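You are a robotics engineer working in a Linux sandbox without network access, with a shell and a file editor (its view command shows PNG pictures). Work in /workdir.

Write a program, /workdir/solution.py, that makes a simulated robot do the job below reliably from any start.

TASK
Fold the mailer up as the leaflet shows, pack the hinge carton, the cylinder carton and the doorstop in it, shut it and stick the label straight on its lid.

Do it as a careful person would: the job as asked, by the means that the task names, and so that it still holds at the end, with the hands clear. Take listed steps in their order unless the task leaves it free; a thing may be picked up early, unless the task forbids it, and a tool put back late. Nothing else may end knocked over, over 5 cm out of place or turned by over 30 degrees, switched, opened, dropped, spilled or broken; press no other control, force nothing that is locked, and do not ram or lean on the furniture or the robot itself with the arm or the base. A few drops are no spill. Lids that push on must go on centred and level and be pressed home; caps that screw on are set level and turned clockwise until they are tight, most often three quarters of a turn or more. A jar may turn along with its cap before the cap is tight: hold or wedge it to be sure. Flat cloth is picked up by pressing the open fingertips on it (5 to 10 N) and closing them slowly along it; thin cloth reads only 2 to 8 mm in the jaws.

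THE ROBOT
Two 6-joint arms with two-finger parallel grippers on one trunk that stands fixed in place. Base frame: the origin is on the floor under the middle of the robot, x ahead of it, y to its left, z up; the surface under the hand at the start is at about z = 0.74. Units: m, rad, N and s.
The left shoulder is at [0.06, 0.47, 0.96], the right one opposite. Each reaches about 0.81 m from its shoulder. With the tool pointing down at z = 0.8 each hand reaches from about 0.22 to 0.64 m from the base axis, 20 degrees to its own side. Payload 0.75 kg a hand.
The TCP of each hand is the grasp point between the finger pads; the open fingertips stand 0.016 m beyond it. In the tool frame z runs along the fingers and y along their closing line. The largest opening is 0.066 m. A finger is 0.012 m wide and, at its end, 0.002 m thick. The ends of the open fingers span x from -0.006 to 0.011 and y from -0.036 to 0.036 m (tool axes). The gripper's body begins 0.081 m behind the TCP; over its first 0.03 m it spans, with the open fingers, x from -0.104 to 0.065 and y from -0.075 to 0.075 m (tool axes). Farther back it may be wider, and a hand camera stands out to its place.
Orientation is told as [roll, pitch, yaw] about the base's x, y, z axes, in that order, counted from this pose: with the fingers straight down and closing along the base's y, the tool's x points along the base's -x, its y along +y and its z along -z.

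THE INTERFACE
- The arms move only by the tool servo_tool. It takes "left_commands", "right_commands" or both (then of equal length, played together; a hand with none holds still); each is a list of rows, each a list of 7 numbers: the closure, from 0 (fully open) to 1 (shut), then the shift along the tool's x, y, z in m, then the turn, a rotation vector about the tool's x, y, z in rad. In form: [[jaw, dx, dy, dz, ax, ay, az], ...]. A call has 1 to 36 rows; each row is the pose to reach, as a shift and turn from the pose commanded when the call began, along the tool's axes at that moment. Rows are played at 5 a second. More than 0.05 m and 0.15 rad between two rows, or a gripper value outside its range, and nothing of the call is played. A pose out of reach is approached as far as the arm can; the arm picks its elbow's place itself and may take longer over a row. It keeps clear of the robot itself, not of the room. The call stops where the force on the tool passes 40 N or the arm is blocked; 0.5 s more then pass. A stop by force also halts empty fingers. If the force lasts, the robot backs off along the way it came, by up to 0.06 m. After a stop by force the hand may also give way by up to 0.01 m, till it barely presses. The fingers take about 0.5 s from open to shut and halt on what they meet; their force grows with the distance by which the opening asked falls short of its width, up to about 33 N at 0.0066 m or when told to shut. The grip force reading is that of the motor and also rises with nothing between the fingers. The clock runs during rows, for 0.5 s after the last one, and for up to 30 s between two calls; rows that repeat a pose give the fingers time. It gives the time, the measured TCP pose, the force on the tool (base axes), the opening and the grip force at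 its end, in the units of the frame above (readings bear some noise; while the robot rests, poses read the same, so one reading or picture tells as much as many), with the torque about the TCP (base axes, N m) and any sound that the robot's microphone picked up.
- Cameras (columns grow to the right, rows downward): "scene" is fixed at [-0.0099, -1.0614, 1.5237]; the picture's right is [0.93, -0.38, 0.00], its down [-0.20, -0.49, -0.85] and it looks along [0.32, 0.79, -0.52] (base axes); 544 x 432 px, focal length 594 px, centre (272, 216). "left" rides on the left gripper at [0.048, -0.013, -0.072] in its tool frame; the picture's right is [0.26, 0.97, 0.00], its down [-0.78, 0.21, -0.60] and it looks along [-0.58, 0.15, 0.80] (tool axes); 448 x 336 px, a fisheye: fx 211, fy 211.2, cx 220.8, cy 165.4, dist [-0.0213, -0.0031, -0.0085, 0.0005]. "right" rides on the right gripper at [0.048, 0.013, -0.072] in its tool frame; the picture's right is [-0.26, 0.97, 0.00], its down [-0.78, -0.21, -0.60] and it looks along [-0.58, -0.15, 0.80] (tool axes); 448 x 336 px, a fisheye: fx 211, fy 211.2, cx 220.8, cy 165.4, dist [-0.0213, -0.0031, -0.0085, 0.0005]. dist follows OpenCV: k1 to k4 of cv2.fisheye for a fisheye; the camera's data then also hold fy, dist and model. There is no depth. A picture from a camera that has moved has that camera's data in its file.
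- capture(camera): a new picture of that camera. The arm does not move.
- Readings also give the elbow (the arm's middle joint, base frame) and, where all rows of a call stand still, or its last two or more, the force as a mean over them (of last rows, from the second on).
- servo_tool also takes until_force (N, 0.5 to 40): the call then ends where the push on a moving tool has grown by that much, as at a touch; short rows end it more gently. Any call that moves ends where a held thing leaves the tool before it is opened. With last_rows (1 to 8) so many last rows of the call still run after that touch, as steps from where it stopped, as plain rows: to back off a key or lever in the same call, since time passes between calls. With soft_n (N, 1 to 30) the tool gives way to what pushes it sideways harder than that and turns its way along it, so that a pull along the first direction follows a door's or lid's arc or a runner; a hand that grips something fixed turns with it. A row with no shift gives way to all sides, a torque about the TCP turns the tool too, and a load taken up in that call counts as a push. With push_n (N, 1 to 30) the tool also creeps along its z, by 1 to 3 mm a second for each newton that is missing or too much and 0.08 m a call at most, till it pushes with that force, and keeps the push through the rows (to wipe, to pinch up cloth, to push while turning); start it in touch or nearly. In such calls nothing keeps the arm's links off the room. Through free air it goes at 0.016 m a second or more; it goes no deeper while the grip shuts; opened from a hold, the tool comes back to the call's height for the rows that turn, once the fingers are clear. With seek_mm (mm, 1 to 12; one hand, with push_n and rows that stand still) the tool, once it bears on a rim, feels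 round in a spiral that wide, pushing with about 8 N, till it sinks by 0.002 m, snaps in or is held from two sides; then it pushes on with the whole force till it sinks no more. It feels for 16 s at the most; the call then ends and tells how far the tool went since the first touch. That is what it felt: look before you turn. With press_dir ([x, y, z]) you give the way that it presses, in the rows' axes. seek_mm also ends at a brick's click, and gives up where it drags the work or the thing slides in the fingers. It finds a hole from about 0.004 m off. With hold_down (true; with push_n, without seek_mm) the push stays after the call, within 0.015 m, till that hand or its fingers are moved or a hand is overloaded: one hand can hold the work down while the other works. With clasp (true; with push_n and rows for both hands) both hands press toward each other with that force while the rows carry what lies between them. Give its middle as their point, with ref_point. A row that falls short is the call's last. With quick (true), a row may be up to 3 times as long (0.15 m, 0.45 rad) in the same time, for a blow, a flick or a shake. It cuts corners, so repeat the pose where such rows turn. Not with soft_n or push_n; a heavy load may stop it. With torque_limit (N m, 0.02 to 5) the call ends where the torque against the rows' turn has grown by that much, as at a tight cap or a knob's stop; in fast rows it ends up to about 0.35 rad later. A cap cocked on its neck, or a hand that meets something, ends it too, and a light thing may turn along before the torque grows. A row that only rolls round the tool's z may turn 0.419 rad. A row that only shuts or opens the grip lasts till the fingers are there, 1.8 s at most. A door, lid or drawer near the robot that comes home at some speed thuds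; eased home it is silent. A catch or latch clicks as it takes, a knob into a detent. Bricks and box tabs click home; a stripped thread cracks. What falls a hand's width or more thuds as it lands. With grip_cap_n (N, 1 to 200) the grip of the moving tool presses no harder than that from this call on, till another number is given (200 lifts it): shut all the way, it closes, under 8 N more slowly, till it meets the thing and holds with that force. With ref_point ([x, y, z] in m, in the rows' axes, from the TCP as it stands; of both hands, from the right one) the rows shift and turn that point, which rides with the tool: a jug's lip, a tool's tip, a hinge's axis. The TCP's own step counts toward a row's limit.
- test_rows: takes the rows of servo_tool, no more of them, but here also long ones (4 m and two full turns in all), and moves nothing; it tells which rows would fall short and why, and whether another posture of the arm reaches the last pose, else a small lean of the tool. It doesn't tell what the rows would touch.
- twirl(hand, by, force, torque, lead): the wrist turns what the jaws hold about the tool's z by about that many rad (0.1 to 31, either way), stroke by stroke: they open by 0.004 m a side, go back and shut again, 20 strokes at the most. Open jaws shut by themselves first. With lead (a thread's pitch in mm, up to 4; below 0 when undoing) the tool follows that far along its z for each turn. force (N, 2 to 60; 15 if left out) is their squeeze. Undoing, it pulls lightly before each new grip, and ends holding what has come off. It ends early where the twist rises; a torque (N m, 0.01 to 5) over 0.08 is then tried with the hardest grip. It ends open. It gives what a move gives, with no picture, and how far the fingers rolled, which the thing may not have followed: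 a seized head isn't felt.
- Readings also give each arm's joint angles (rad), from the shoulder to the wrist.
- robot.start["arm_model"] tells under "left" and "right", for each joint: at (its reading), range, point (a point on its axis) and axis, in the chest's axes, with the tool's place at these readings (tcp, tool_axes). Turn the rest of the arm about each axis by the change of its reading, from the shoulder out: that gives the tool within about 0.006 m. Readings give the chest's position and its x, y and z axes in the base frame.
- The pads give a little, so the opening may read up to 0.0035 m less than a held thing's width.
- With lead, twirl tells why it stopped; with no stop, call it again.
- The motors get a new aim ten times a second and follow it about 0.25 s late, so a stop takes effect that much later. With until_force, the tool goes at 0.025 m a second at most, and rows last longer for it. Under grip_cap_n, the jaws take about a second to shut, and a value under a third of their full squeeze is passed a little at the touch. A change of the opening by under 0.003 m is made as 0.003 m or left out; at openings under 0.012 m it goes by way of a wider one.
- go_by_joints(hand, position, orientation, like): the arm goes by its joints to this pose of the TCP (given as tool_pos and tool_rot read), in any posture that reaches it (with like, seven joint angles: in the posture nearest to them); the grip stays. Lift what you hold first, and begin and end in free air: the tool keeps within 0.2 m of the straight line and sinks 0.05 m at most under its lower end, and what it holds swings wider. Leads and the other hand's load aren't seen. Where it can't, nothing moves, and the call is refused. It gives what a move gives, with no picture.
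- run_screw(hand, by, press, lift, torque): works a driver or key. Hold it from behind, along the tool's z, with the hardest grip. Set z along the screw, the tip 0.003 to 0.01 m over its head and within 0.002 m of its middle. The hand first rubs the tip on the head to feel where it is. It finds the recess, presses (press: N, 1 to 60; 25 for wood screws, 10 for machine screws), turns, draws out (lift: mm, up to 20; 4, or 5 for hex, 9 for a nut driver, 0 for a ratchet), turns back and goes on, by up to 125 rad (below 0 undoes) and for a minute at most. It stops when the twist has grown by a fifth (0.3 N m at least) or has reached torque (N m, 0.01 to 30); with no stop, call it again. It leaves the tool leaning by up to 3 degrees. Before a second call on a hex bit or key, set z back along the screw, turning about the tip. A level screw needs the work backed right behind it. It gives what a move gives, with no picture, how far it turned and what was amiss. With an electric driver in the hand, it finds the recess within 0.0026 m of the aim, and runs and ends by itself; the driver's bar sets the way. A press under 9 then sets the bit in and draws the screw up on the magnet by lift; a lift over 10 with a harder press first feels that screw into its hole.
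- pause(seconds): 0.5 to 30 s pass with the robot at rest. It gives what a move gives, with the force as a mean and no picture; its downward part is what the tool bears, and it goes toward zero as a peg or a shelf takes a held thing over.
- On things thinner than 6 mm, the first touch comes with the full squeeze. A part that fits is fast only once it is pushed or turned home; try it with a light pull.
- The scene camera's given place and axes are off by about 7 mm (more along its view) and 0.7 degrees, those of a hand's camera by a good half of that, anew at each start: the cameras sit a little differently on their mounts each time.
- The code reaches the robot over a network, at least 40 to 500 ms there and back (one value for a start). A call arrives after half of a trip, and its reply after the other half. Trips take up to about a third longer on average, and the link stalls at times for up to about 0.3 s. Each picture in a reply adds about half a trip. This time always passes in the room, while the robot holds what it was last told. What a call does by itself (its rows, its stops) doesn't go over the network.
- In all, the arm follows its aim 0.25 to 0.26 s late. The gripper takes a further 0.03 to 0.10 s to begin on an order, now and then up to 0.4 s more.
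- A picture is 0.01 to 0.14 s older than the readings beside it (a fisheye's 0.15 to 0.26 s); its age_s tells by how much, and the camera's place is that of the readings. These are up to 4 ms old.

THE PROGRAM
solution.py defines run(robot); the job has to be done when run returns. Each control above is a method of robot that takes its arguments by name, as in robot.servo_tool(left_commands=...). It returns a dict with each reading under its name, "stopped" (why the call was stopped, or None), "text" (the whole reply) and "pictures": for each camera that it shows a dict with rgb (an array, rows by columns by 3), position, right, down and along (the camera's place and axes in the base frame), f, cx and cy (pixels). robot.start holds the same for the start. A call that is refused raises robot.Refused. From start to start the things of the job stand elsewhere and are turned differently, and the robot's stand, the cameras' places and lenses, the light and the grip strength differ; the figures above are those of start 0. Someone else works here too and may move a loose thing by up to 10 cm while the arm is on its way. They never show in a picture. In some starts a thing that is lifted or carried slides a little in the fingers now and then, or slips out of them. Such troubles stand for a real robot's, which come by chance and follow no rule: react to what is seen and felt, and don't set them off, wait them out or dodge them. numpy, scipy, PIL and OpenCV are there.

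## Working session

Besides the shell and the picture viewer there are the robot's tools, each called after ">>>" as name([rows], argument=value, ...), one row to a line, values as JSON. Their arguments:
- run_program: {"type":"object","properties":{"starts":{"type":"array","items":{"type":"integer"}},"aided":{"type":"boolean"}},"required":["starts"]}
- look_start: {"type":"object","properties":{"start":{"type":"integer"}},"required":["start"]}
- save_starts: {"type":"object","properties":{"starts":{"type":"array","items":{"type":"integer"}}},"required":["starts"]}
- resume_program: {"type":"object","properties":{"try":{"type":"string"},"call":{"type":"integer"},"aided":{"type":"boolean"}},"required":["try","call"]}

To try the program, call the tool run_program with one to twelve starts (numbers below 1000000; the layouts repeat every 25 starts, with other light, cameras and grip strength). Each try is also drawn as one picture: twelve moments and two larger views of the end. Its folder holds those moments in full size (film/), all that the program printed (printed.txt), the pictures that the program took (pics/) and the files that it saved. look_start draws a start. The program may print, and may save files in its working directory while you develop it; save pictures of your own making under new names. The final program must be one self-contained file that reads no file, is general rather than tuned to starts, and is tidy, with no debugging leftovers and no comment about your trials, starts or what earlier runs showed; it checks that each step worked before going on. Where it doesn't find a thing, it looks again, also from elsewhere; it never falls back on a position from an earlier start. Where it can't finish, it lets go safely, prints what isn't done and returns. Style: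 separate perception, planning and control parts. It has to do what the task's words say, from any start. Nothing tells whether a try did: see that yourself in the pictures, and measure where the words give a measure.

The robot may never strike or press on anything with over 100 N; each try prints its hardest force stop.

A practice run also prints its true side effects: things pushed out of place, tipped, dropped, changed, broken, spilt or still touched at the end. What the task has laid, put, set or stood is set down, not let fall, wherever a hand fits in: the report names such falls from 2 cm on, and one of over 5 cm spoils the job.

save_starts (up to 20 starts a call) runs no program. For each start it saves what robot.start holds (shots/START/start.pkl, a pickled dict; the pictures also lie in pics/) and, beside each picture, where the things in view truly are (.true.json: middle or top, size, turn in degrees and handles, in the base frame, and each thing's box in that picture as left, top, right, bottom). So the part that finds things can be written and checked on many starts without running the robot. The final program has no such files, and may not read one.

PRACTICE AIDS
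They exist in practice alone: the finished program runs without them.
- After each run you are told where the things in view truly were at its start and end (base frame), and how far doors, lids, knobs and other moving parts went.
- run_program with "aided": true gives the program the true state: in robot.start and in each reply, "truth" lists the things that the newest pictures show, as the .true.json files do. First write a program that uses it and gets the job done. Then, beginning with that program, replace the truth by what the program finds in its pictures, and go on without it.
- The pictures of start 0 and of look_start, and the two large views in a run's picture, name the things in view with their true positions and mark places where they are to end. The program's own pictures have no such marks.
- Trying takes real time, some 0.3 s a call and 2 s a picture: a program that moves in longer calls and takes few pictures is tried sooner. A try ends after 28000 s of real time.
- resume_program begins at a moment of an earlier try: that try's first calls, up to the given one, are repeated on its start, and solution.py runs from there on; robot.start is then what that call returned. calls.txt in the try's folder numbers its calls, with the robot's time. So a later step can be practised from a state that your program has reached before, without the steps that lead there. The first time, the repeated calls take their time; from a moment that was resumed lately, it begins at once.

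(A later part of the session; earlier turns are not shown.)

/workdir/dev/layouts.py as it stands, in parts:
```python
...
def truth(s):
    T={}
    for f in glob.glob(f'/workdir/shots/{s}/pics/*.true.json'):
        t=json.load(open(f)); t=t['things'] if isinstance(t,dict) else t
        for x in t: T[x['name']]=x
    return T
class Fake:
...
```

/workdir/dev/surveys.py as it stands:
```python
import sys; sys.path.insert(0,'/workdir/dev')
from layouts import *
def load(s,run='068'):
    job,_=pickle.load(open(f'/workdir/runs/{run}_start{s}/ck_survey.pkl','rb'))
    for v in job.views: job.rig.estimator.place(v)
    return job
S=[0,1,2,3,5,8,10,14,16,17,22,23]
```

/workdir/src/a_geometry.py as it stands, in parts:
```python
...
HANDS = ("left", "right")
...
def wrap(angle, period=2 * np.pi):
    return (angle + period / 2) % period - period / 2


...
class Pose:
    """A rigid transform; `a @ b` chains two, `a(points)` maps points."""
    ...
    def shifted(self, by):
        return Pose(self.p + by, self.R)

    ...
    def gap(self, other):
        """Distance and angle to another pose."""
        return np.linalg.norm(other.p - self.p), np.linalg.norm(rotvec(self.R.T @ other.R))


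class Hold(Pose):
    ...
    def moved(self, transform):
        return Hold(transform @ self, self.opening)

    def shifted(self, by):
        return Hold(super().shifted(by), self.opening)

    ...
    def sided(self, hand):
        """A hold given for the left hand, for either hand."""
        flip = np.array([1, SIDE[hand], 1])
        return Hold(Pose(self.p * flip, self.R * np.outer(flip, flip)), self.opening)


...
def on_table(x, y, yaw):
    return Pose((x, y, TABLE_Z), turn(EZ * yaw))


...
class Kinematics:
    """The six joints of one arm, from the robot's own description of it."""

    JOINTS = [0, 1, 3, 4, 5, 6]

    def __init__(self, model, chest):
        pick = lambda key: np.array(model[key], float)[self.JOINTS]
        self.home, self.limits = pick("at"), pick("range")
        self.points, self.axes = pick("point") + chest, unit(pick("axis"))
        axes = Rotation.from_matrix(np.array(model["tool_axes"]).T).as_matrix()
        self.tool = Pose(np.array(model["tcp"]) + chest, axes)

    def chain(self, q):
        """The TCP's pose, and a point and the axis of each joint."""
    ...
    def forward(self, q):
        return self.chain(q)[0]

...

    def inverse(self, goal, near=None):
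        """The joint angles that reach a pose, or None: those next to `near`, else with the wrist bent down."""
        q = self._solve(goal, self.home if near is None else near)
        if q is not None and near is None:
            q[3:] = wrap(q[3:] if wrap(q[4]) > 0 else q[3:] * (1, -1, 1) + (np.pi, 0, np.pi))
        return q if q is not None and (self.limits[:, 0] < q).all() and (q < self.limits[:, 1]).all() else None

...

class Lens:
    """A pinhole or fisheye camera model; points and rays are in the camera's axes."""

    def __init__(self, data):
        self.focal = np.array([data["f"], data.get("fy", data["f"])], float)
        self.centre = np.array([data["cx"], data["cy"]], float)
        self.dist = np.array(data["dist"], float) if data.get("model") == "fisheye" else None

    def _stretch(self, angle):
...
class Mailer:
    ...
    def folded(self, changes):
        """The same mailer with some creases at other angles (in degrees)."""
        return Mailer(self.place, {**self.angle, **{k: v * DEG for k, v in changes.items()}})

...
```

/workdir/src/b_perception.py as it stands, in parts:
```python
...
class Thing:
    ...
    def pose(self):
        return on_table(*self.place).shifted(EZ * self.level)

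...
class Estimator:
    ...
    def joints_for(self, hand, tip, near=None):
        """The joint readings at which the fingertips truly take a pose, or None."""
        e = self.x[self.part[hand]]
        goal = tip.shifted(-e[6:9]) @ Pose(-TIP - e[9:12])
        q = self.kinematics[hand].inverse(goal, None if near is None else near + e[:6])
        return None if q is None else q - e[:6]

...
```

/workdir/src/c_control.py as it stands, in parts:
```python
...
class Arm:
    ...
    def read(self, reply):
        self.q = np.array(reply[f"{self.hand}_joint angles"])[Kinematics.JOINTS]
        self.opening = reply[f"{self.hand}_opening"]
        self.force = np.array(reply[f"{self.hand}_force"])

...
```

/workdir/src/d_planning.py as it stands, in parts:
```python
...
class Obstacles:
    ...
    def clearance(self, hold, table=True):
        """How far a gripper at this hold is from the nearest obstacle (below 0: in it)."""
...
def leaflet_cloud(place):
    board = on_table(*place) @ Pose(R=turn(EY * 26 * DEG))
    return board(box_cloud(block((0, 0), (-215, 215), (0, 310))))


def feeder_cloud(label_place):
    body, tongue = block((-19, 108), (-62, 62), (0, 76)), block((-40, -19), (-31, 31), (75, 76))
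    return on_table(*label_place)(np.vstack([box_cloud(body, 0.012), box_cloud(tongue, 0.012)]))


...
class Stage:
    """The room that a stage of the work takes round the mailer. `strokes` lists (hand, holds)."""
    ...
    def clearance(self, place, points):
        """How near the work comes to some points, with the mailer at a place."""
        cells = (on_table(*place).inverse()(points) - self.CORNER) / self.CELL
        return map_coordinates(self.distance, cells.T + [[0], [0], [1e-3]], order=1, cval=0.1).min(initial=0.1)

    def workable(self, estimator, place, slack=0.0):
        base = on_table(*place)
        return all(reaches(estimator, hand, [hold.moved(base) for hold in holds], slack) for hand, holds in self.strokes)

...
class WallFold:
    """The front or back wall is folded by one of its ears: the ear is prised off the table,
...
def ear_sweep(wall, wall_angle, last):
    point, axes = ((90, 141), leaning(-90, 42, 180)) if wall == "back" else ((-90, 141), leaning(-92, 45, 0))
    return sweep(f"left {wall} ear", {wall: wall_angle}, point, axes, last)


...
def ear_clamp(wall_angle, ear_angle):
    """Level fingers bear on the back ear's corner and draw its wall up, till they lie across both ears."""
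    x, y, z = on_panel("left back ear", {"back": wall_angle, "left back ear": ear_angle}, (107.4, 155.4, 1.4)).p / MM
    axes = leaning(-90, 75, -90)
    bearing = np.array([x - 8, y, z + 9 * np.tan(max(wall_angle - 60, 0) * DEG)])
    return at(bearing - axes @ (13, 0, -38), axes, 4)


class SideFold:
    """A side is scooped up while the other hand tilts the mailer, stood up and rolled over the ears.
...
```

```bash
cd /workdir && cat > dev/sites.py <<'E'
import sys; sys.path.insert(0,'/workdir/dev')
from surveys import *
LF=pickle.load(open('/workdir/tmp/leaflets.pkl','rb')); rig=Rig(Fake(21)); est=rig.estimator
LP=[np.array([*truth(s)['label']['centre'][:2],wrap((truth(s)['label']['yaw']+90)*DEG)]) for s in range(25)]
FIX=[np.vstack([leaflet_cloud(LF[s]),feeder_cloud(LP[s])]) for s in range(25)]
def study(name,h,H,shapes=[]):
    st=Stage([(h,H)],shapes,(0,0,0)); out=''
    for x,yaw in ((.33,0),(.365,15),(.365,0),(.365,-15)):
        ok=[y for y in range(-60,181,20) if st.clearance((x,y/1e3,yaw*DEG),STAND_CLOUD)>.01 and st.workable(est,(x,y/1e3,yaw*DEG),.08)]
        out+=' %4s..%-4s'%((ok[0],ok[-1]) if ok else ('-','-'))
    bad=lambda p:[s for s in range(25) if st.clearance(p,FIX[s])<.014]
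    print('%-14s'%(name+' '+h[0]),out,'| blocked y0:',len(bad((.365,0,0))),'y50:',bad((.365,.05,0)),'y100:',bad((.365,.1,0)))
E
cat > tmp/t3.py <<'E'
import sys; sys.path.insert(0,'/workdir/dev')
from sites import *
W=WallFold('front'); S=SideFold(); L,R=HANDS
print('              x330        yaw+15     yaw0      yaw-15')
study('fwall',L,W.scoop+W.lift+W.fold+W.ease+W.leave); study('fprise',L,W.approach+W.touch+W.rock+W.clear)
study('shape',L,[INNER_WALL_HOLD],[folded({'back':48,'lid':-8})])
for h in (R,L):
    study('hold',h,[INNER_WALL_HOLD])
    study('fear',h,sum(ear_sweep('front',60,165),[])); study('bear',h,sum(ear_sweep('back',48,165),[]))
    study('ftake',h,FRONT_TAKE); study('first',h,S.first_scoop+S.crease+S.back_off); study('low',h,S.low_scoop); study('high',h,S.high_scoop)
    study('roll',h,S.stand+S.roll+S.squeeze+S.rock+S.leave); c=[ear_clamp(a,82) for a in (50,70,92)]; study('clamp',h,[c[0].shifted(EZ*.05+EY*.03)]+c)
print({s:(LP[s]*[1e3,1e3,57.3]).round().astype(int).tolist() for s in range(25)})
E
python tmp/t3.py
```

```text
              x330        yaw+15     yaw0      yaw-15
fwall l            -..-       -..-     -60..180   -60..180  | blocked y0: 0 y50: [] y100: []
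fprise l         -60..180   -60..180   -60..180   -60..180  | blocked y0: 0 y50: [] y100: []
shape l          -60..180   -60..180   -60..180   -60..180  | blocked y0: 4 y50: [17] y100: []
hold r           -60..180   -60..180   -60..180   -60..180  | blocked y0: 7 y50: [10, 14, 17, 20, 23] y100: [10, 14, 23]
fear r             -..-     -60..180   -60..180     -..-    | blocked y0: 2 y50: [23] y100: [23]
bear r           -60..40    -60..0     -60..20    -60..40   | blocked y0: 18 y50: [1, 2, 4, 5, 10, 13, 14, 16, 17, 18, 20, 22, 23, 24] y100: [1, 5, 14, 17, 20, 22]
ftake r          -60..140   -60..140   -60..140   -60..-40  | blocked y0: 0 y50: [] y100: []
first r          -60..180   -60..180   -60..180     -..-    | blocked y0: 8 y50: [4, 7, 10, 23] y100: [10, 23]
low r            -60..180   -60..180   -60..180   -60..140  | blocked y0: 14 y50: [1, 4, 5, 7, 10, 14, 17, 18, 20, 22, 23] y100: [1, 4, 10, 14, 17, 20, 23]
high r           -60..180   -60..180   -60..180   -60..140  | blocked y0: 14 y50: [1, 4, 5, 7, 10, 14, 17, 18, 20, 22, 23] y100: [1, 4, 5, 10, 14, 17, 20, 23]
roll r           -60..140   -60..140   -60..140    80..80   | blocked y0: 1 y50: [] y100: []
clamp r          -20..180   -60..160   -60..180   140..180  | blocked y0: 7 y50: [10, 14, 17, 23] y100: []
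hold l           -60..180   -60..180   -60..180   -60..180  | blocked y0: 0 y50: [] y100: []
fear l             -..-       -..-     -60..180   -60..180  | blocked y0: 0 y50: [] y100: []
bear l           -40..180   -40..180   -20..180     0..180  | blocked y0: 0 y50: [] y100: []
ftake l          -60..180    40..180   -60..180   -60..180  | blocked y0: 0 y50: [] y100: []
first l          -60..180    80..180   -60..180   -60..180  | blocked y0: 0 y50: [] y100: []
low l            -60..180   -60..180   -60..180   -60..180  | blocked y0: 0 y50: [] y100: []
high l           -60..180   -60..180   -60..180   -60..180  | blocked y0: 0 y50: [] y100: []
roll l           -60..120   100..180   -60..120   -60..80   | blocked y0: 0 y50: [] y100: []
clamp l          -60..20      -..-     -60..140   -60..180  | blocked y0: 0 y50: [] y100: []
{0: [439, -427, -13], 1: [509, -203, -36], 2: [458, -363, 21], 3: [318, -482, -5], 4: [436, -343, 31], 5: [490, -283, -27], 6: [387, -490, -7], 7: [364, -396, 25], 8: [541, -412, -33], 9: [619, -258, 12], 10: [396, -301, -10], 11: [478, -441, 17], 12: [441, -406, 27], 13: [530, -295, -12], 14: [486, -203, 0], 15: [388, -433, 9], 16: [560, -272, 3], 17: [484, -226, 36], 18: [481, -308, 4], 19: [449, -362, -14], 20: [463, -264, 9], 21: [446, -392, 6], 22: [512, -277, -35], 23: [312, -274, -31], 24: [557, -267, 19]}
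```

```bash
cd /workdir && cat > tmp/t3.py <<'E'
import sys; sys.path.insert(0,'/workdir/dev')
from sites import *
np.set_printoptions(precision=3)
for h in HANDS:
    k=est.kinematics[h]; pose,P,A=k.chain(np.zeros(6)); print(P,A,pose.p,pose.R,k.limits.T,sep='\n')
np.set_printoptions(precision=2)
for y in (0,.06):
  q=None
  for x in sum(ear_sweep('back',48,165),[]):
    q=est.joints_for('right',x.sided('right').moved(on_table(.365,y,0)),q); print(y,(x.p*1e3).round(),q)
E
python tmp/t3.py
```

```text
[[0.06  0.47  0.912]
 [0.06  0.47  0.96 ]
 [0.12  0.47  1.26 ]
 [0.12  0.47  1.46 ]
 [0.12  0.47  1.56 ]
 [0.12  0.47  1.665]]
[[ 0.  0. -1.]
 [-0.  1.  0.]
 [-0.  1.  0.]
 [-0. -0. -1.]
 [ 0.  1. -0.]
 [-0. -0. -1.]]
[0.119 0.47  1.76 ]
[[ 1.     0.001 -0.001]
 [-0.001  1.     0.   ]
 [ 0.001 -0.     1.   ]]
[[-3.054 -1.815  0.035 -3.054 -1.833 -3.054]
 [ 3.054  1.222  3.107  3.054  2.199  3.054]]
[[ 0.06  -0.47   0.912]
 [ 0.06  -0.47   0.96 ]
 [ 0.12  -0.47   1.26 ]
 [ 0.12  -0.47   1.46 ]
 [ 0.12  -0.47   1.56 ]
 [ 0.12  -0.47   1.665]]
[[ 0.  0.  1.]
 [ 0.  1.  0.]
 [ 0.  1. -0.]
 [-0. -0.  1.]
 [ 0.  1.  0.]
 [ 0. -0.  1.]]
[ 0.119 -0.47   1.76 ]
[[ 1.    -0.001 -0.001]
 [ 0.001  1.     0.   ]
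 [ 0.001 -0.     1.   ]]
[[-3.054 -1.815  0.035 -3.054 -1.833 -3.054]
 [ 3.054  1.222  3.107  3.054  2.199  3.054]]
0 [108. 174.  35.] [0.36 0.67 1.73 1.09 0.78 2.67]
0 [108. 141.  -2.] [0.43 0.79 1.66 1.16 0.73 2.64]
0 [ 87. 143.  17.] [0.44 0.7  1.76 1.19 0.71 2.63]
0 [ 70. 140.  32.] [0.47 0.63 1.83 1.2  0.7  2.63]
0 [ 57. 127.  44.] [0.51 0.59 1.86 1.21 0.67 2.67]
0 [ 50. 107.  50.] [0.56 0.59 1.84 1.2  0.65 2.72]
0 [51. 88. 49.] [0.6  0.62 1.79 1.19 0.64 2.78]
0 [58. 72. 43.] [0.62 0.66 1.72 1.17 0.64 2.82]
0 [70. 62. 33.] [0.62 0.72 1.64 1.15 0.64 2.85]
0 [51. 88. 49.] [0.6  0.62 1.79 1.19 0.64 2.78]
0 [ 50. 107.  50.] [0.56 0.59 1.84 1.2  0.65 2.72]
0 [ 50. 153. 102.] [0.46 0.41 1.93 1.07 0.75 2.8 ]
0.06 [108. 174.  35.] [0.48 0.73 1.61 1.08 0.74 2.81]
0.06 [108. 141.  -2.] [0.54 0.85 1.51 1.12 0.69 2.81]
0.06 [ 87. 143.  17.] [0.56 0.76 1.62 1.15 0.67 2.79]
0.06 [ 70. 140.  32.] [0.59 0.7  1.69 1.17 0.65 2.79]
0.06 [ 57. 127.  44.] [0.63 0.66 1.71 1.16 0.63 2.84]
0.06 [ 50. 107.  50.] [0.67 0.67 1.67 1.14 0.61 2.91]
0.06 [51. 88. 49.] [0.7  0.7  1.61 1.1  0.61 2.97]
0.06 [58. 72. 43.] [0.72 0.75 1.53 1.07 0.61 3.03]
0.06 [70. 62. 33.] None
0.06 [51. 88. 49.] [0.7  0.7  1.61 1.1  0.61 2.97]
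0.06 [ 50. 107.  50.] [0.67 0.67 1.67 1.14 0.61 2.91]
0.06 [ 50. 153. 102.] [0.59 0.49 1.79 1.05 0.7  2.95]
```

```bash
cd /workdir && python - <<'E'
p='src/a_geometry.py'; s=open(p).read()
a=s.index('    def inverse(self, goal, near=None):'); b=s.index('class Lens:')
s=s[:a]+'''    def postures(self, p, R):
        """Joint angles, with the wrist bent down, for arrays of TCP poses. Out of reach, the elbow is straight."""
        upright, points, axes = self.upright
        upper, fore, sense = points[2] - points[1], np.linalg.norm(points[4] - points[2]), np.sign(axes[0, 2])
        R = R @ upright.R.T
        x, y, z = np.moveaxis(p - R @ (upright.p - points[4]) - points[1], -1, 0)
        length, offset, out = np.linalg.norm(upper), np.arctan2(upper[0], upper[2]), np.hypot(x, y)
        bend = np.arccos(((out ** 2 + z ** 2 - length ** 2 - fore ** 2) / (2 * length * fore)).clip(-1, 1))
        lean = np.arctan2(out, z) - np.arctan2(fore * np.sin(bend), length + fore * np.cos(bend))
        c, s = np.cos(lean + bend), np.sin(lean + bend)
        forearm = np.stack([c * x / out, c * y / out, -s, -y / out, x / out, 0 * z, s * x / out, s * y / out, c], -1)
        M = forearm.reshape(R.shape) @ R
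        return np.stack([sense * np.arctan2(y, x), lean - offset, bend + offset,
                         sense * np.arctan2(M[..., 1, 2], M[..., 0, 2]), np.arccos(M[..., 2, 2].clip(-1, 1)),
                         sense * np.arctan2(M[..., 2, 1], -M[..., 2, 0])], -1)

    def inverse(self, goal, near=None):
        """The joint angles that reach a pose, or None: those next to `near`, else with the wrist bent down."""
        q = self.postures(goal.p, goal.R)
        if near is not None:
            both = [near + wrap(q - near), near + wrap(q * (1, 1, 1, 1, -1, 1) + (0, 0, 0, np.pi, 0, np.pi) - near)]
            q = min(both, key=lambda q: np.abs(q - near).sum())
        return q if q[2] > self.STRAIGHT and (self.limits[:, 0] < q).all() and (q < self.limits[:, 1]).all() else None


'''+s[b:]
s=s.replace('''        self.tool = Pose(np.array(model["tcp"]) + chest, axes)
''','''        self.tool = Pose(np.array(model["tcp"]) + chest, axes)
        self.upright = self.chain(np.zeros(6))
''').replace('''    JOINTS = [0, 1, 3, 4, 5, 6]
''','''    JOINTS = [0, 1, 3, 4, 5, 6]
    STRAIGHT = 0.27         # the elbow's angle with the arm all but stretched
''')
open(p,'w').write(s)
E
cat > tmp/t3.py <<'E'
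import sys; sys.path.insert(0,'/workdir/dev')
from layouts import *
for s in (0,7,21):
  rig=Rig(Fake(s))
  for h in HANDS:
    k=rig.arms[h].kinematics; e=[]
    for i in range(300):
        q=np.random.uniform([-1,-.3,.4,-2,-1.5,-2.5],[1,1,1.8,2,1.8,2.5]); g=k.forward(q); r=k.inverse(g,q+.05)
        e.append((*k.forward(r).gap(g),abs(r-q).max()) if r is not None else (9,9,9))
    print(s,h,(np.percentile(e,[50,95,100],axis=0)*1e3).ravel())
E
python tmp/t3.py
```

```text
0 left [ 0.1  0.2  0.2  0.1  0.3  1.8  0.1  0.3 65. ]
0 right [ 0.1  0.1  0.5  0.2  0.2  2.7  0.3  0.2 14.7]
7 left [  0.1   0.1   0.5   0.1   0.3   2.2   0.2   0.3 189.7]
7 right [ 0.1  0.2  0.6  0.3  0.3  2.3  0.3  0.3 39.8]
21 left [ 0.   0.1  0.3  0.1  0.2  2.9  0.1  0.3 36.8]
21 right [   0.1    0.2    0.4    0.1    0.3    2.2    0.1    0.3 1474.8]
```

```bash
cd /workdir && ls -la src dev && wc -l src/*.py && cat src/a_geometry.py
```

```text
dev:
total 80
drwxr-xr-x 3 agent agent 4096 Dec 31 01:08 .
drwxr-xr-x 9 agent agent 4096 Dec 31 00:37 ..
drwxr-xr-x 2 agent agent 4096 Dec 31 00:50 __pycache__
-rw-r--r-- 1 agent agent 1454 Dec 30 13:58 cam.py
-rw-r--r-- 1 agent agent 3836 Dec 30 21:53 check.py
-rw-r--r-- 1 agent agent  900 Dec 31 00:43 dry.py
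-rw-r--r-- 1 agent agent 2416 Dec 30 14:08 errfit.py
-rw-r--r-- 1 agent agent 4130 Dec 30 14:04 flatfit.py
-rw-r--r-- 1 agent agent  944 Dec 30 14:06 half.npy
-rw-r--r-- 1 agent agent 7880 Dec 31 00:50 harness.py
-rw-r--r-- 1 agent agent 1414 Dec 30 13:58 kin0.py
-rw-r--r-- 1 agent agent 1730 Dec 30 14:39 layouts.py
-rw-r--r-- 1 agent agent  431 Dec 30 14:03 mosaic.py
-rw-r--r-- 1 agent agent  754 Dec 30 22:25 sel.py
-rw-r--r-- 1 agent agent  880 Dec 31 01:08 sites.py
-rw-r--r-- 1 agent agent 5434 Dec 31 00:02 steps.py
-rw-r--r-- 1 agent agent  271 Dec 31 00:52 surveys.py

src:
total 92
drwxr-xr-x 2 agent agent  4096 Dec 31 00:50 .
drwxr-xr-x 9 agent agent  4096 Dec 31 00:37 ..
-rw-r--r-- 1 agent agent 15030 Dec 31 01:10 a_geometry.py
-rw-r--r-- 1 agent agent 26364 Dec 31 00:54 b_perception.py
-rw-r--r-- 1 agent agent 10927 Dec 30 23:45 c_control.py
-rw-r--r-- 1 agent agent 24296 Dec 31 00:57 d_planning.py
-rw-r--r-- 1 agent agent  1397 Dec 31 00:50 e_job.py
  364 src/a_geometry.py
  510 src/b_perception.py
  238 src/c_control.py
  479 src/d_planning.py
   31 src/e_job.py
 1622 total
"""Fold a roll-end mailer, pack three things in it, shut it and stick a label on its lid.

Parts: geometry (arms, cameras, the card), perception, control, planning, and the job itself.
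Lengths are in metres and angles in radians, unless a name or a comment says mm or degrees.
"""
import heapq
import re

import cv2
import numpy as np
from scipy.ndimage import distance_transform_edt, gaussian_filter, map_coordinates
from scipy.spatial import ConvexHull
from scipy.spatial.transform import Rotation

# ======================================================================================
# Geometry
# ======================================================================================

HANDS = ("left", "right")
SIDE = {"left": 1, "right": -1}
OTHER = {"left": "right", "right": "left"}
EX, EY, EZ = np.eye(3)
MM, DEG = 0.001, np.pi / 180
TABLE_Z = 0.74
TOOL_DOWN = np.diag([-1.0, 1.0, -1.0])
TIP = np.array([5.0, 0.0, 16.0]) * MM       # the point between the fingertips, from the TCP
MAX_OPENING = 0.066


class Setback(Exception):
    """A step that could not be done."""


def unit(v):
    v = np.asarray(v, float)
    return v / (np.linalg.norm(v, axis=-1, keepdims=True) + 1e-12)


def wrap(angle, period=2 * np.pi):
    return (angle + period / 2) % period - period / 2


def skew(v):
    return np.array([[0, -v[2], v[1]], [v[2], 0, -v[0]], [-v[1], v[0], 0]])


def turn(rotvec):
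    angle = np.sqrt(rotvec[0] ** 2 + rotvec[1] ** 2 + rotvec[2] ** 2)
    if angle < 1e-9:
        return np.eye(3)
    k = skew(rotvec) / angle
    return np.eye(3) + np.sin(angle) * k + (1 - np.cos(angle)) * k @ k


def rotvec(matrix):
    return Rotation.from_matrix(matrix).as_rotvec()


class Pose:
    """A rigid transform; `a @ b` chains two, `a(points)` maps points."""

    def __init__(self, p=(0, 0, 0), R=None):
        self.p = np.array(p, float)
        self.R = np.eye(3) if R is None else np.array(R, float)

    def __matmul__(self, other):
        return Pose(self.p + self.R @ other.p, self.R @ other.R)

    def __call__(self, points):
        return np.asarray(points, float) @ self.R.T + self.p

    def inverse(self):
        return Pose(-self.R.T @ self.p, self.R.T)

    def shifted(self, by):
        return Pose(self.p + by, self.R)

    def toward(self, other, share):
        spin = turn(rotvec(self.R.T @ other.R) * share)
        return Pose(self.p + (other.p - self.p) * share, self.R @ spin)

    def gap(self, other):
        """Distance and angle to another pose."""
        return np.linalg.norm(other.p - self.p), np.linalg.norm(rotvec(self.R.T @ other.R))


class Hold(Pose):
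    """A pose of the point between a gripper's fingertips, and the opening between them."""

    def __init__(self, pose, opening):
        super().__init__(pose.p, pose.R)
        self.opening = opening

    def moved(self, transform):
        return Hold(transform @ self, self.opening)

    def shifted(self, by):
        return Hold(super().shifted(by), self.opening)

    def backed(self, by):
        return self.shifted(-self.R[:, 2] * by)

    def opened(self, opening):
        return Hold(self, opening)

    def toward(self, other, share):
        return Hold(super().toward(other, share), self.opening + (other.opening - self.opening) * share)

    def sided(self, hand):
        """A hold given for the left hand, for either hand."""
        flip = np.array([1, SIDE[hand], 1])
        return Hold(Pose(self.p * flip, self.R * np.outer(flip, flip)), self.opening)


def about(point, spin):
    """The transform that turns by a rotation vector about a point."""
    R = turn(spin)
    return Pose(point - R @ point, R)


def on_table(x, y, yaw):
    return Pose((x, y, TABLE_Z), turn(EZ * yaw))


def tool_axes(pointing, looking):
    """Tool axes with the fingers along `pointing` and the camera facing nearest to `looking`."""
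    z = unit(pointing)
    x = -unit(looking - z * (z @ looking))
    return np.column_stack([x, np.cross(z, x), z])


def leaning(heading, tilt, looking):
    """Tool axes with the fingers tilted from straight down toward `heading` (all in degrees)."""
    ahead = turn(EZ * heading * DEG) @ EX
    return turn(np.cross(ahead, EZ) * tilt * DEG) @ turn(EZ * looking * DEG) @ TOOL_DOWN


class Kinematics:
    """The six joints of one arm, from the robot's own description of it."""

    JOINTS = [0, 1, 3, 4, 5, 6]
    STRAIGHT = 0.27         # the elbow's angle with the arm all but stretched

    def __init__(self, model, chest):
        pick = lambda key: np.array(model[key], float)[self.JOINTS]
        self.home, self.limits = pick("at"), pick("range")
        self.points, self.axes = pick("point") + chest, unit(pick("axis"))
        axes = Rotation.from_matrix(np.array(model["tool_axes"]).T).as_matrix()
        self.tool = Pose(np.array(model["tcp"]) + chest, axes)
        self.upright = self.chain(np.zeros(6))

    def chain(self, q):
        """The TCP's pose, and a point and the axis of each joint."""
        R, t = np.eye(3), np.zeros(3)
        points, axes = np.empty((6, 3)), np.empty((6, 3))
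        for i in range(6):
            points[i], axes[i] = R @ self.points[i] + t, R @ self.axes[i]
            R = R @ turn(self.axes[i] * (q[i] - self.home[i]))
            t = points[i] - R @ self.points[i]
        return Pose(t, R) @ self.tool, points, axes

    def forward(self, q):
        return self.chain(q)[0]

    def jacobian(self, q, point=None):
        pose, points, axes = self.chain(q)
        point = pose.p if point is None else point
        return np.vstack([np.cross(axes, point - points).T, axes.T])

    def postures(self, p, R):
        """Joint angles, with the wrist bent down, for arrays of TCP poses. Out of reach, the elbow is straight."""
        upright, points, axes = self.upright
        upper, fore, sense = points[2] - points[1], np.linalg.norm(points[4] - points[2]), np.sign(axes[0, 2])
        R = R @ upright.R.T
        x, y, z = np.moveaxis(p - R @ (upright.p - points[4]) - points[1], -1, 0)
        length, offset, out = np.linalg.norm(upper), np.arctan2(upper[0], upper[2]), np.hypot(x, y)
        bend = np.arccos(((out ** 2 + z ** 2 - length ** 2 - fore ** 2) / (2 * length * fore)).clip(-1, 1))
        lean = np.arctan2(out, z) - np.arctan2(fore * np.sin(bend), length + fore * np.cos(bend))
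        c, s = np.cos(lean + bend), np.sin(lean + bend)
        forearm = np.stack([c * x / out, c * y / out, -s, -y / out, x / out, 0 * z, s * x / out, s * y / out, c], -1)
        M = forearm.reshape(R.shape) @ R
        return np.stack([sense * np.arctan2(y, x), lean - offset, bend + offset,
                         sense * np.arctan2(M[..., 1, 2], M[..., 0, 2]), np.arccos(M[..., 2, 2].clip(-1, 1)),
                         sense * np.arctan2(M[..., 2, 1], -M[..., 2, 0])], -1)

    def inverse(self, goal, near=None):
        """The joint angles that reach a pose, or None: those next to `near`, else with the wrist bent down."""
        q = self.postures(goal.p, goal.R)
        if near is not None:
            both = [near + wrap(q - near), near + wrap(q * (1, 1, 1, 1, -1, 1) + (0, 0, 0, np.pi, 0, np.pi) - near)]
            q = min(both, key=lambda q: np.abs(q - near).sum())
        return q if q[2] > self.STRAIGHT and (self.limits[:, 0] < q).all() and (q < self.limits[:, 1]).all() else None


class Lens:
    """A pinhole or fisheye camera model; points and rays are in the camera's axes."""

    def __init__(self, data):
        self.focal = np.array([data["f"], data.get("fy", data["f"])], float)
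        self.centre = np.array([data["cx"], data["cy"]], float)
        self.dist = np.array(data["dist"], float) if data.get("model") == "fisheye" else None

    def _stretch(self, angle):
        a2 = angle * angle
        return 1 + a2 * (self.dist[0] + a2 * (self.dist[1] + a2 * (self.dist[2] + a2 * self.dist[3])))

    def project(self, points):
        xy, z = points[..., :2], points[..., 2:]
        if self.dist is None:
            return self.centre + self.focal * xy / np.maximum(z, 1e-3)
        radius = np.linalg.norm(xy, axis=-1, keepdims=True) + 1e-12
        angle = np.arctan2(radius, z)
        return self.centre + self.focal * xy / radius * angle * self._stretch(np.minimum(angle, 1.2))

    def rays(self, pixels):
        xy = (np.asarray(pixels, float) - self.centre) / self.focal
        if self.dist is None:
            return unit(np.concatenate([xy, np.ones_like(xy[..., :1])], -1))
        radius = np.linalg.norm(xy, axis=-1, keepdims=True) + 1e-12
        angle = radius
        for _ in range(8):
            angle = radius / self._stretch(np.minimum(angle, 1.2))
        return np.concatenate([np.sin(angle) * xy / radius, np.cos(angle)], -1)


def block(x, y, z):
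    return np.array([(a, b, c) for a in x for b in y for c in z], float) * MM


def gripper_parts(opening):
    """Convex pieces of the gripper, as corner points in the frame of the fingertips."""
    parts = []
    for side in (1, -1):
        sections = (((-5, 5), 2, 0), ((-24, 14), 20, -46), ((-35, 25), 28, -68))
        finger = np.vstack([block(x, (0, side * thick), (z,)) for x, thick, z in sections])
        parts.append(finger + EY * side * opening / 2)
        parts.append(block((-28, 20), (0, side * 30), (-68, -90)) + EY * side * opening / 2)
    parts.append(block((-40, 30), (-76, 76), (-84, -128)))
    parts.append(block((-35, 25), (-30, 30), (-128, -240)))
    parts.append(block((-110, -40), (-22, 22), (-95, -143)))
    parts.append(block((30, 60), (-25, 25), (-78, -108)))
    return parts


def box_cloud(corners, step=0.02):
    """Points all over a box given by its eight corners, in the order of `block`."""
    spans = corners[[4, 2, 1]] - corners[0]
    shares = np.stack(np.meshgrid(*(np.linspace(0, 1, int(np.linalg.norm(span) / step) + 2) for span in spans)), -1)
    shares = shares.reshape(-1, 3)
    return corners[0] + shares[((shares == 0) | (shares == 1)).any(1)] @ spans


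CARD = 2.8 * MM          # thickness of the card
HINGES = ["front", "back", "lid", "tuck"] + [
    f"{hand} {part}" for hand in HANDS
    for part in ("front ear", "back ear", "outer", "top", "inner", "wing")]


class Panel:
    """One stiff piece of the blank. It is described as it lies flat, in the mailer's frame:
    the origin under the middle of the floor, x toward the lid, y to the left."""

    def __init__(self, name, parent, hinge, outward, outline):
        self.name, self.parent = name, parent
        self.outward = np.array([*outward, 0.0])
        self.pivot = np.array([*hinge, 0.0]) * MM + EZ * CARD / 2
        self.axis = np.cross(self.outward, EZ)
        flat = np.array(outline, np.float32)
        hull = cv2.convexHull(flat, clockwise=False)[:, 0].astype(float) * MM
        along = unit(np.roll(hull, -1, 0) - hull)
        self.normals = np.column_stack([along[:, 1], -along[:, 0]])
        self.offsets = (self.normals * hull).sum(1)
        self.corners = np.column_stack([hull, np.full(len(hull), CARD / 2)])
        grid = np.mgrid[-0.126:0.3:0.014, -0.238:0.24:0.014, CARD / 2:CARD].reshape(3, -1).T
        rim = [np.linspace(a, b, int(np.linalg.norm(b - a) / 0.01) + 1, endpoint=False)
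               for a, b in zip(self.corners, np.roll(self.corners, -1, 0))]
        self.outline = np.vstack([side[::4] for side in rim])
        self.cloud = np.vstack(rim + [grid[self.outside_by(grid) < -0.004]])

    def outside_by(self, flat_points):
        """How far points of the panel's plane lie outside its outline."""
        return (flat_points[..., :2] @ self.normals.T - self.offsets).max(-1)


def make_panels():
    def both(half):
        return half + [(x, -y) for x, y in half]

    panels = [
        Panel("floor", None, (0, 0), (0, 0), both([(-61.5, 103.2), (61.5, 103.2)])),
        Panel("front", "floor", (-61.5, 0), (-1, 0), both([(-61.5, 100), (-124.5, 100)])),
        Panel("back", "floor", (61.5, 0), (1, 0), both([(61.5, 100), (124.7, 100)])),
        Panel("lid", "back", (124.7, 0), (1, 0), both([(124.7, 92), (244.3, 92)])),
        Panel("tuck", "lid", (244.3, 0), (1, 0),
              both([(244.3, 87), (278, 87), (289, 84), (297, 76), (300, 65)]))]
    ear = [(65, 100), (65, 152), (68.5, 155.4), (107.4, 155.4), (120.5, 132.6), (122.8, 100)]
    wing = [(127, 92), (128, 100), (131.5, 108.5), (137.5, 116.5), (145.5, 123.7),
            (162.6, 136.3), (177.5, 145), (218.5, 145), (237, 92)]
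    for hand, s in SIDE.items():
        def add(part, parent, hinge, outline):
            panels.append(Panel(f"{hand} {part}", parent, (0, s * hinge), (0, s),
                                [(x, s * y) for x, y in outline]))

        def band(x0, y0, x1, y1):
            return [(-x0, y0), (x0, y0), (x1, y1), (-x1, y1)]

        add("front ear", "front", 100, [(-x, y) for x, y in ear])
        add("back ear", "back", 100, ear)
        add("outer", "floor", 103.2, band(62.5, 103.2, 62.5, 166.4))
        add("top", f"{hand} outer", 166.4, band(58.3, 166.4, 58.3, 173.3))
        add("inner", f"{hand} top", 173.3, band(58.3, 173.3, 55.3, 232.6))
        add("wing", "lid", 92, wing)
    return {panel.name: panel for panel in panels}


PANELS = make_panels()


class Mailer:
    """The mailer's shape: where its floor lies and how far each crease is folded."""

    def __init__(self, place, angles):
        self.place = np.array(place, float)
        self.angle = dict(angles)
        self.base = on_table(*self.place)
        self.frame = {"floor": self.base}
        for name in HINGES:
            panel = PANELS[name]
            self.frame[name] = self.frame[panel.parent] @ about(panel.pivot, panel.axis * self.angle[name])

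    def folded(self, changes):
        """The same mailer with some creases at other angles (in degrees)."""
        return Mailer(self.place, {**self.angle, **{k: v * DEG for k, v in changes.items()}})

    def degrees(self, name):
        return self.angle[name] / DEG

    def hinge(self, name):
        return self.frame[name](PANELS[name].pivot), self.frame[name].R @ PANELS[name].axis

    def corners(self, name):
        return self.frame[name](PANELS[name].corners)

    def cloud(self):
        return np.vstack([self.frame[name](panel.cloud) for name, panel in PANELS.items()])

    def cast(self, origin, rays):
        """For each panel (rows) and ray (columns), the distance at which the ray meets it."""
        hits = np.full((len(PANELS), len(rays)), np.inf)
        for row, (name, panel) in enumerate(PANELS.items()):
            frame = self.frame[name]
            start, way = frame.R.T @ (origin - frame.p), rays @ frame.R
            face = CARD if start[2] > CARD / 2 else 0.0
            reach = (face - start[2]) / np.where(np.abs(way[:, 2]) < 1e-9, 1e-9, way[:, 2])
            inside = (reach > 0) & (panel.outside_by(start + way * reach[:, None]) < 0)
            hits[row, inside] = reach[inside]
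        return hits


def carried_by(name):
    """The creases that move a panel."""
    return [] if name == "floor" else [name] + carried_by(PANELS[name].parent)
```

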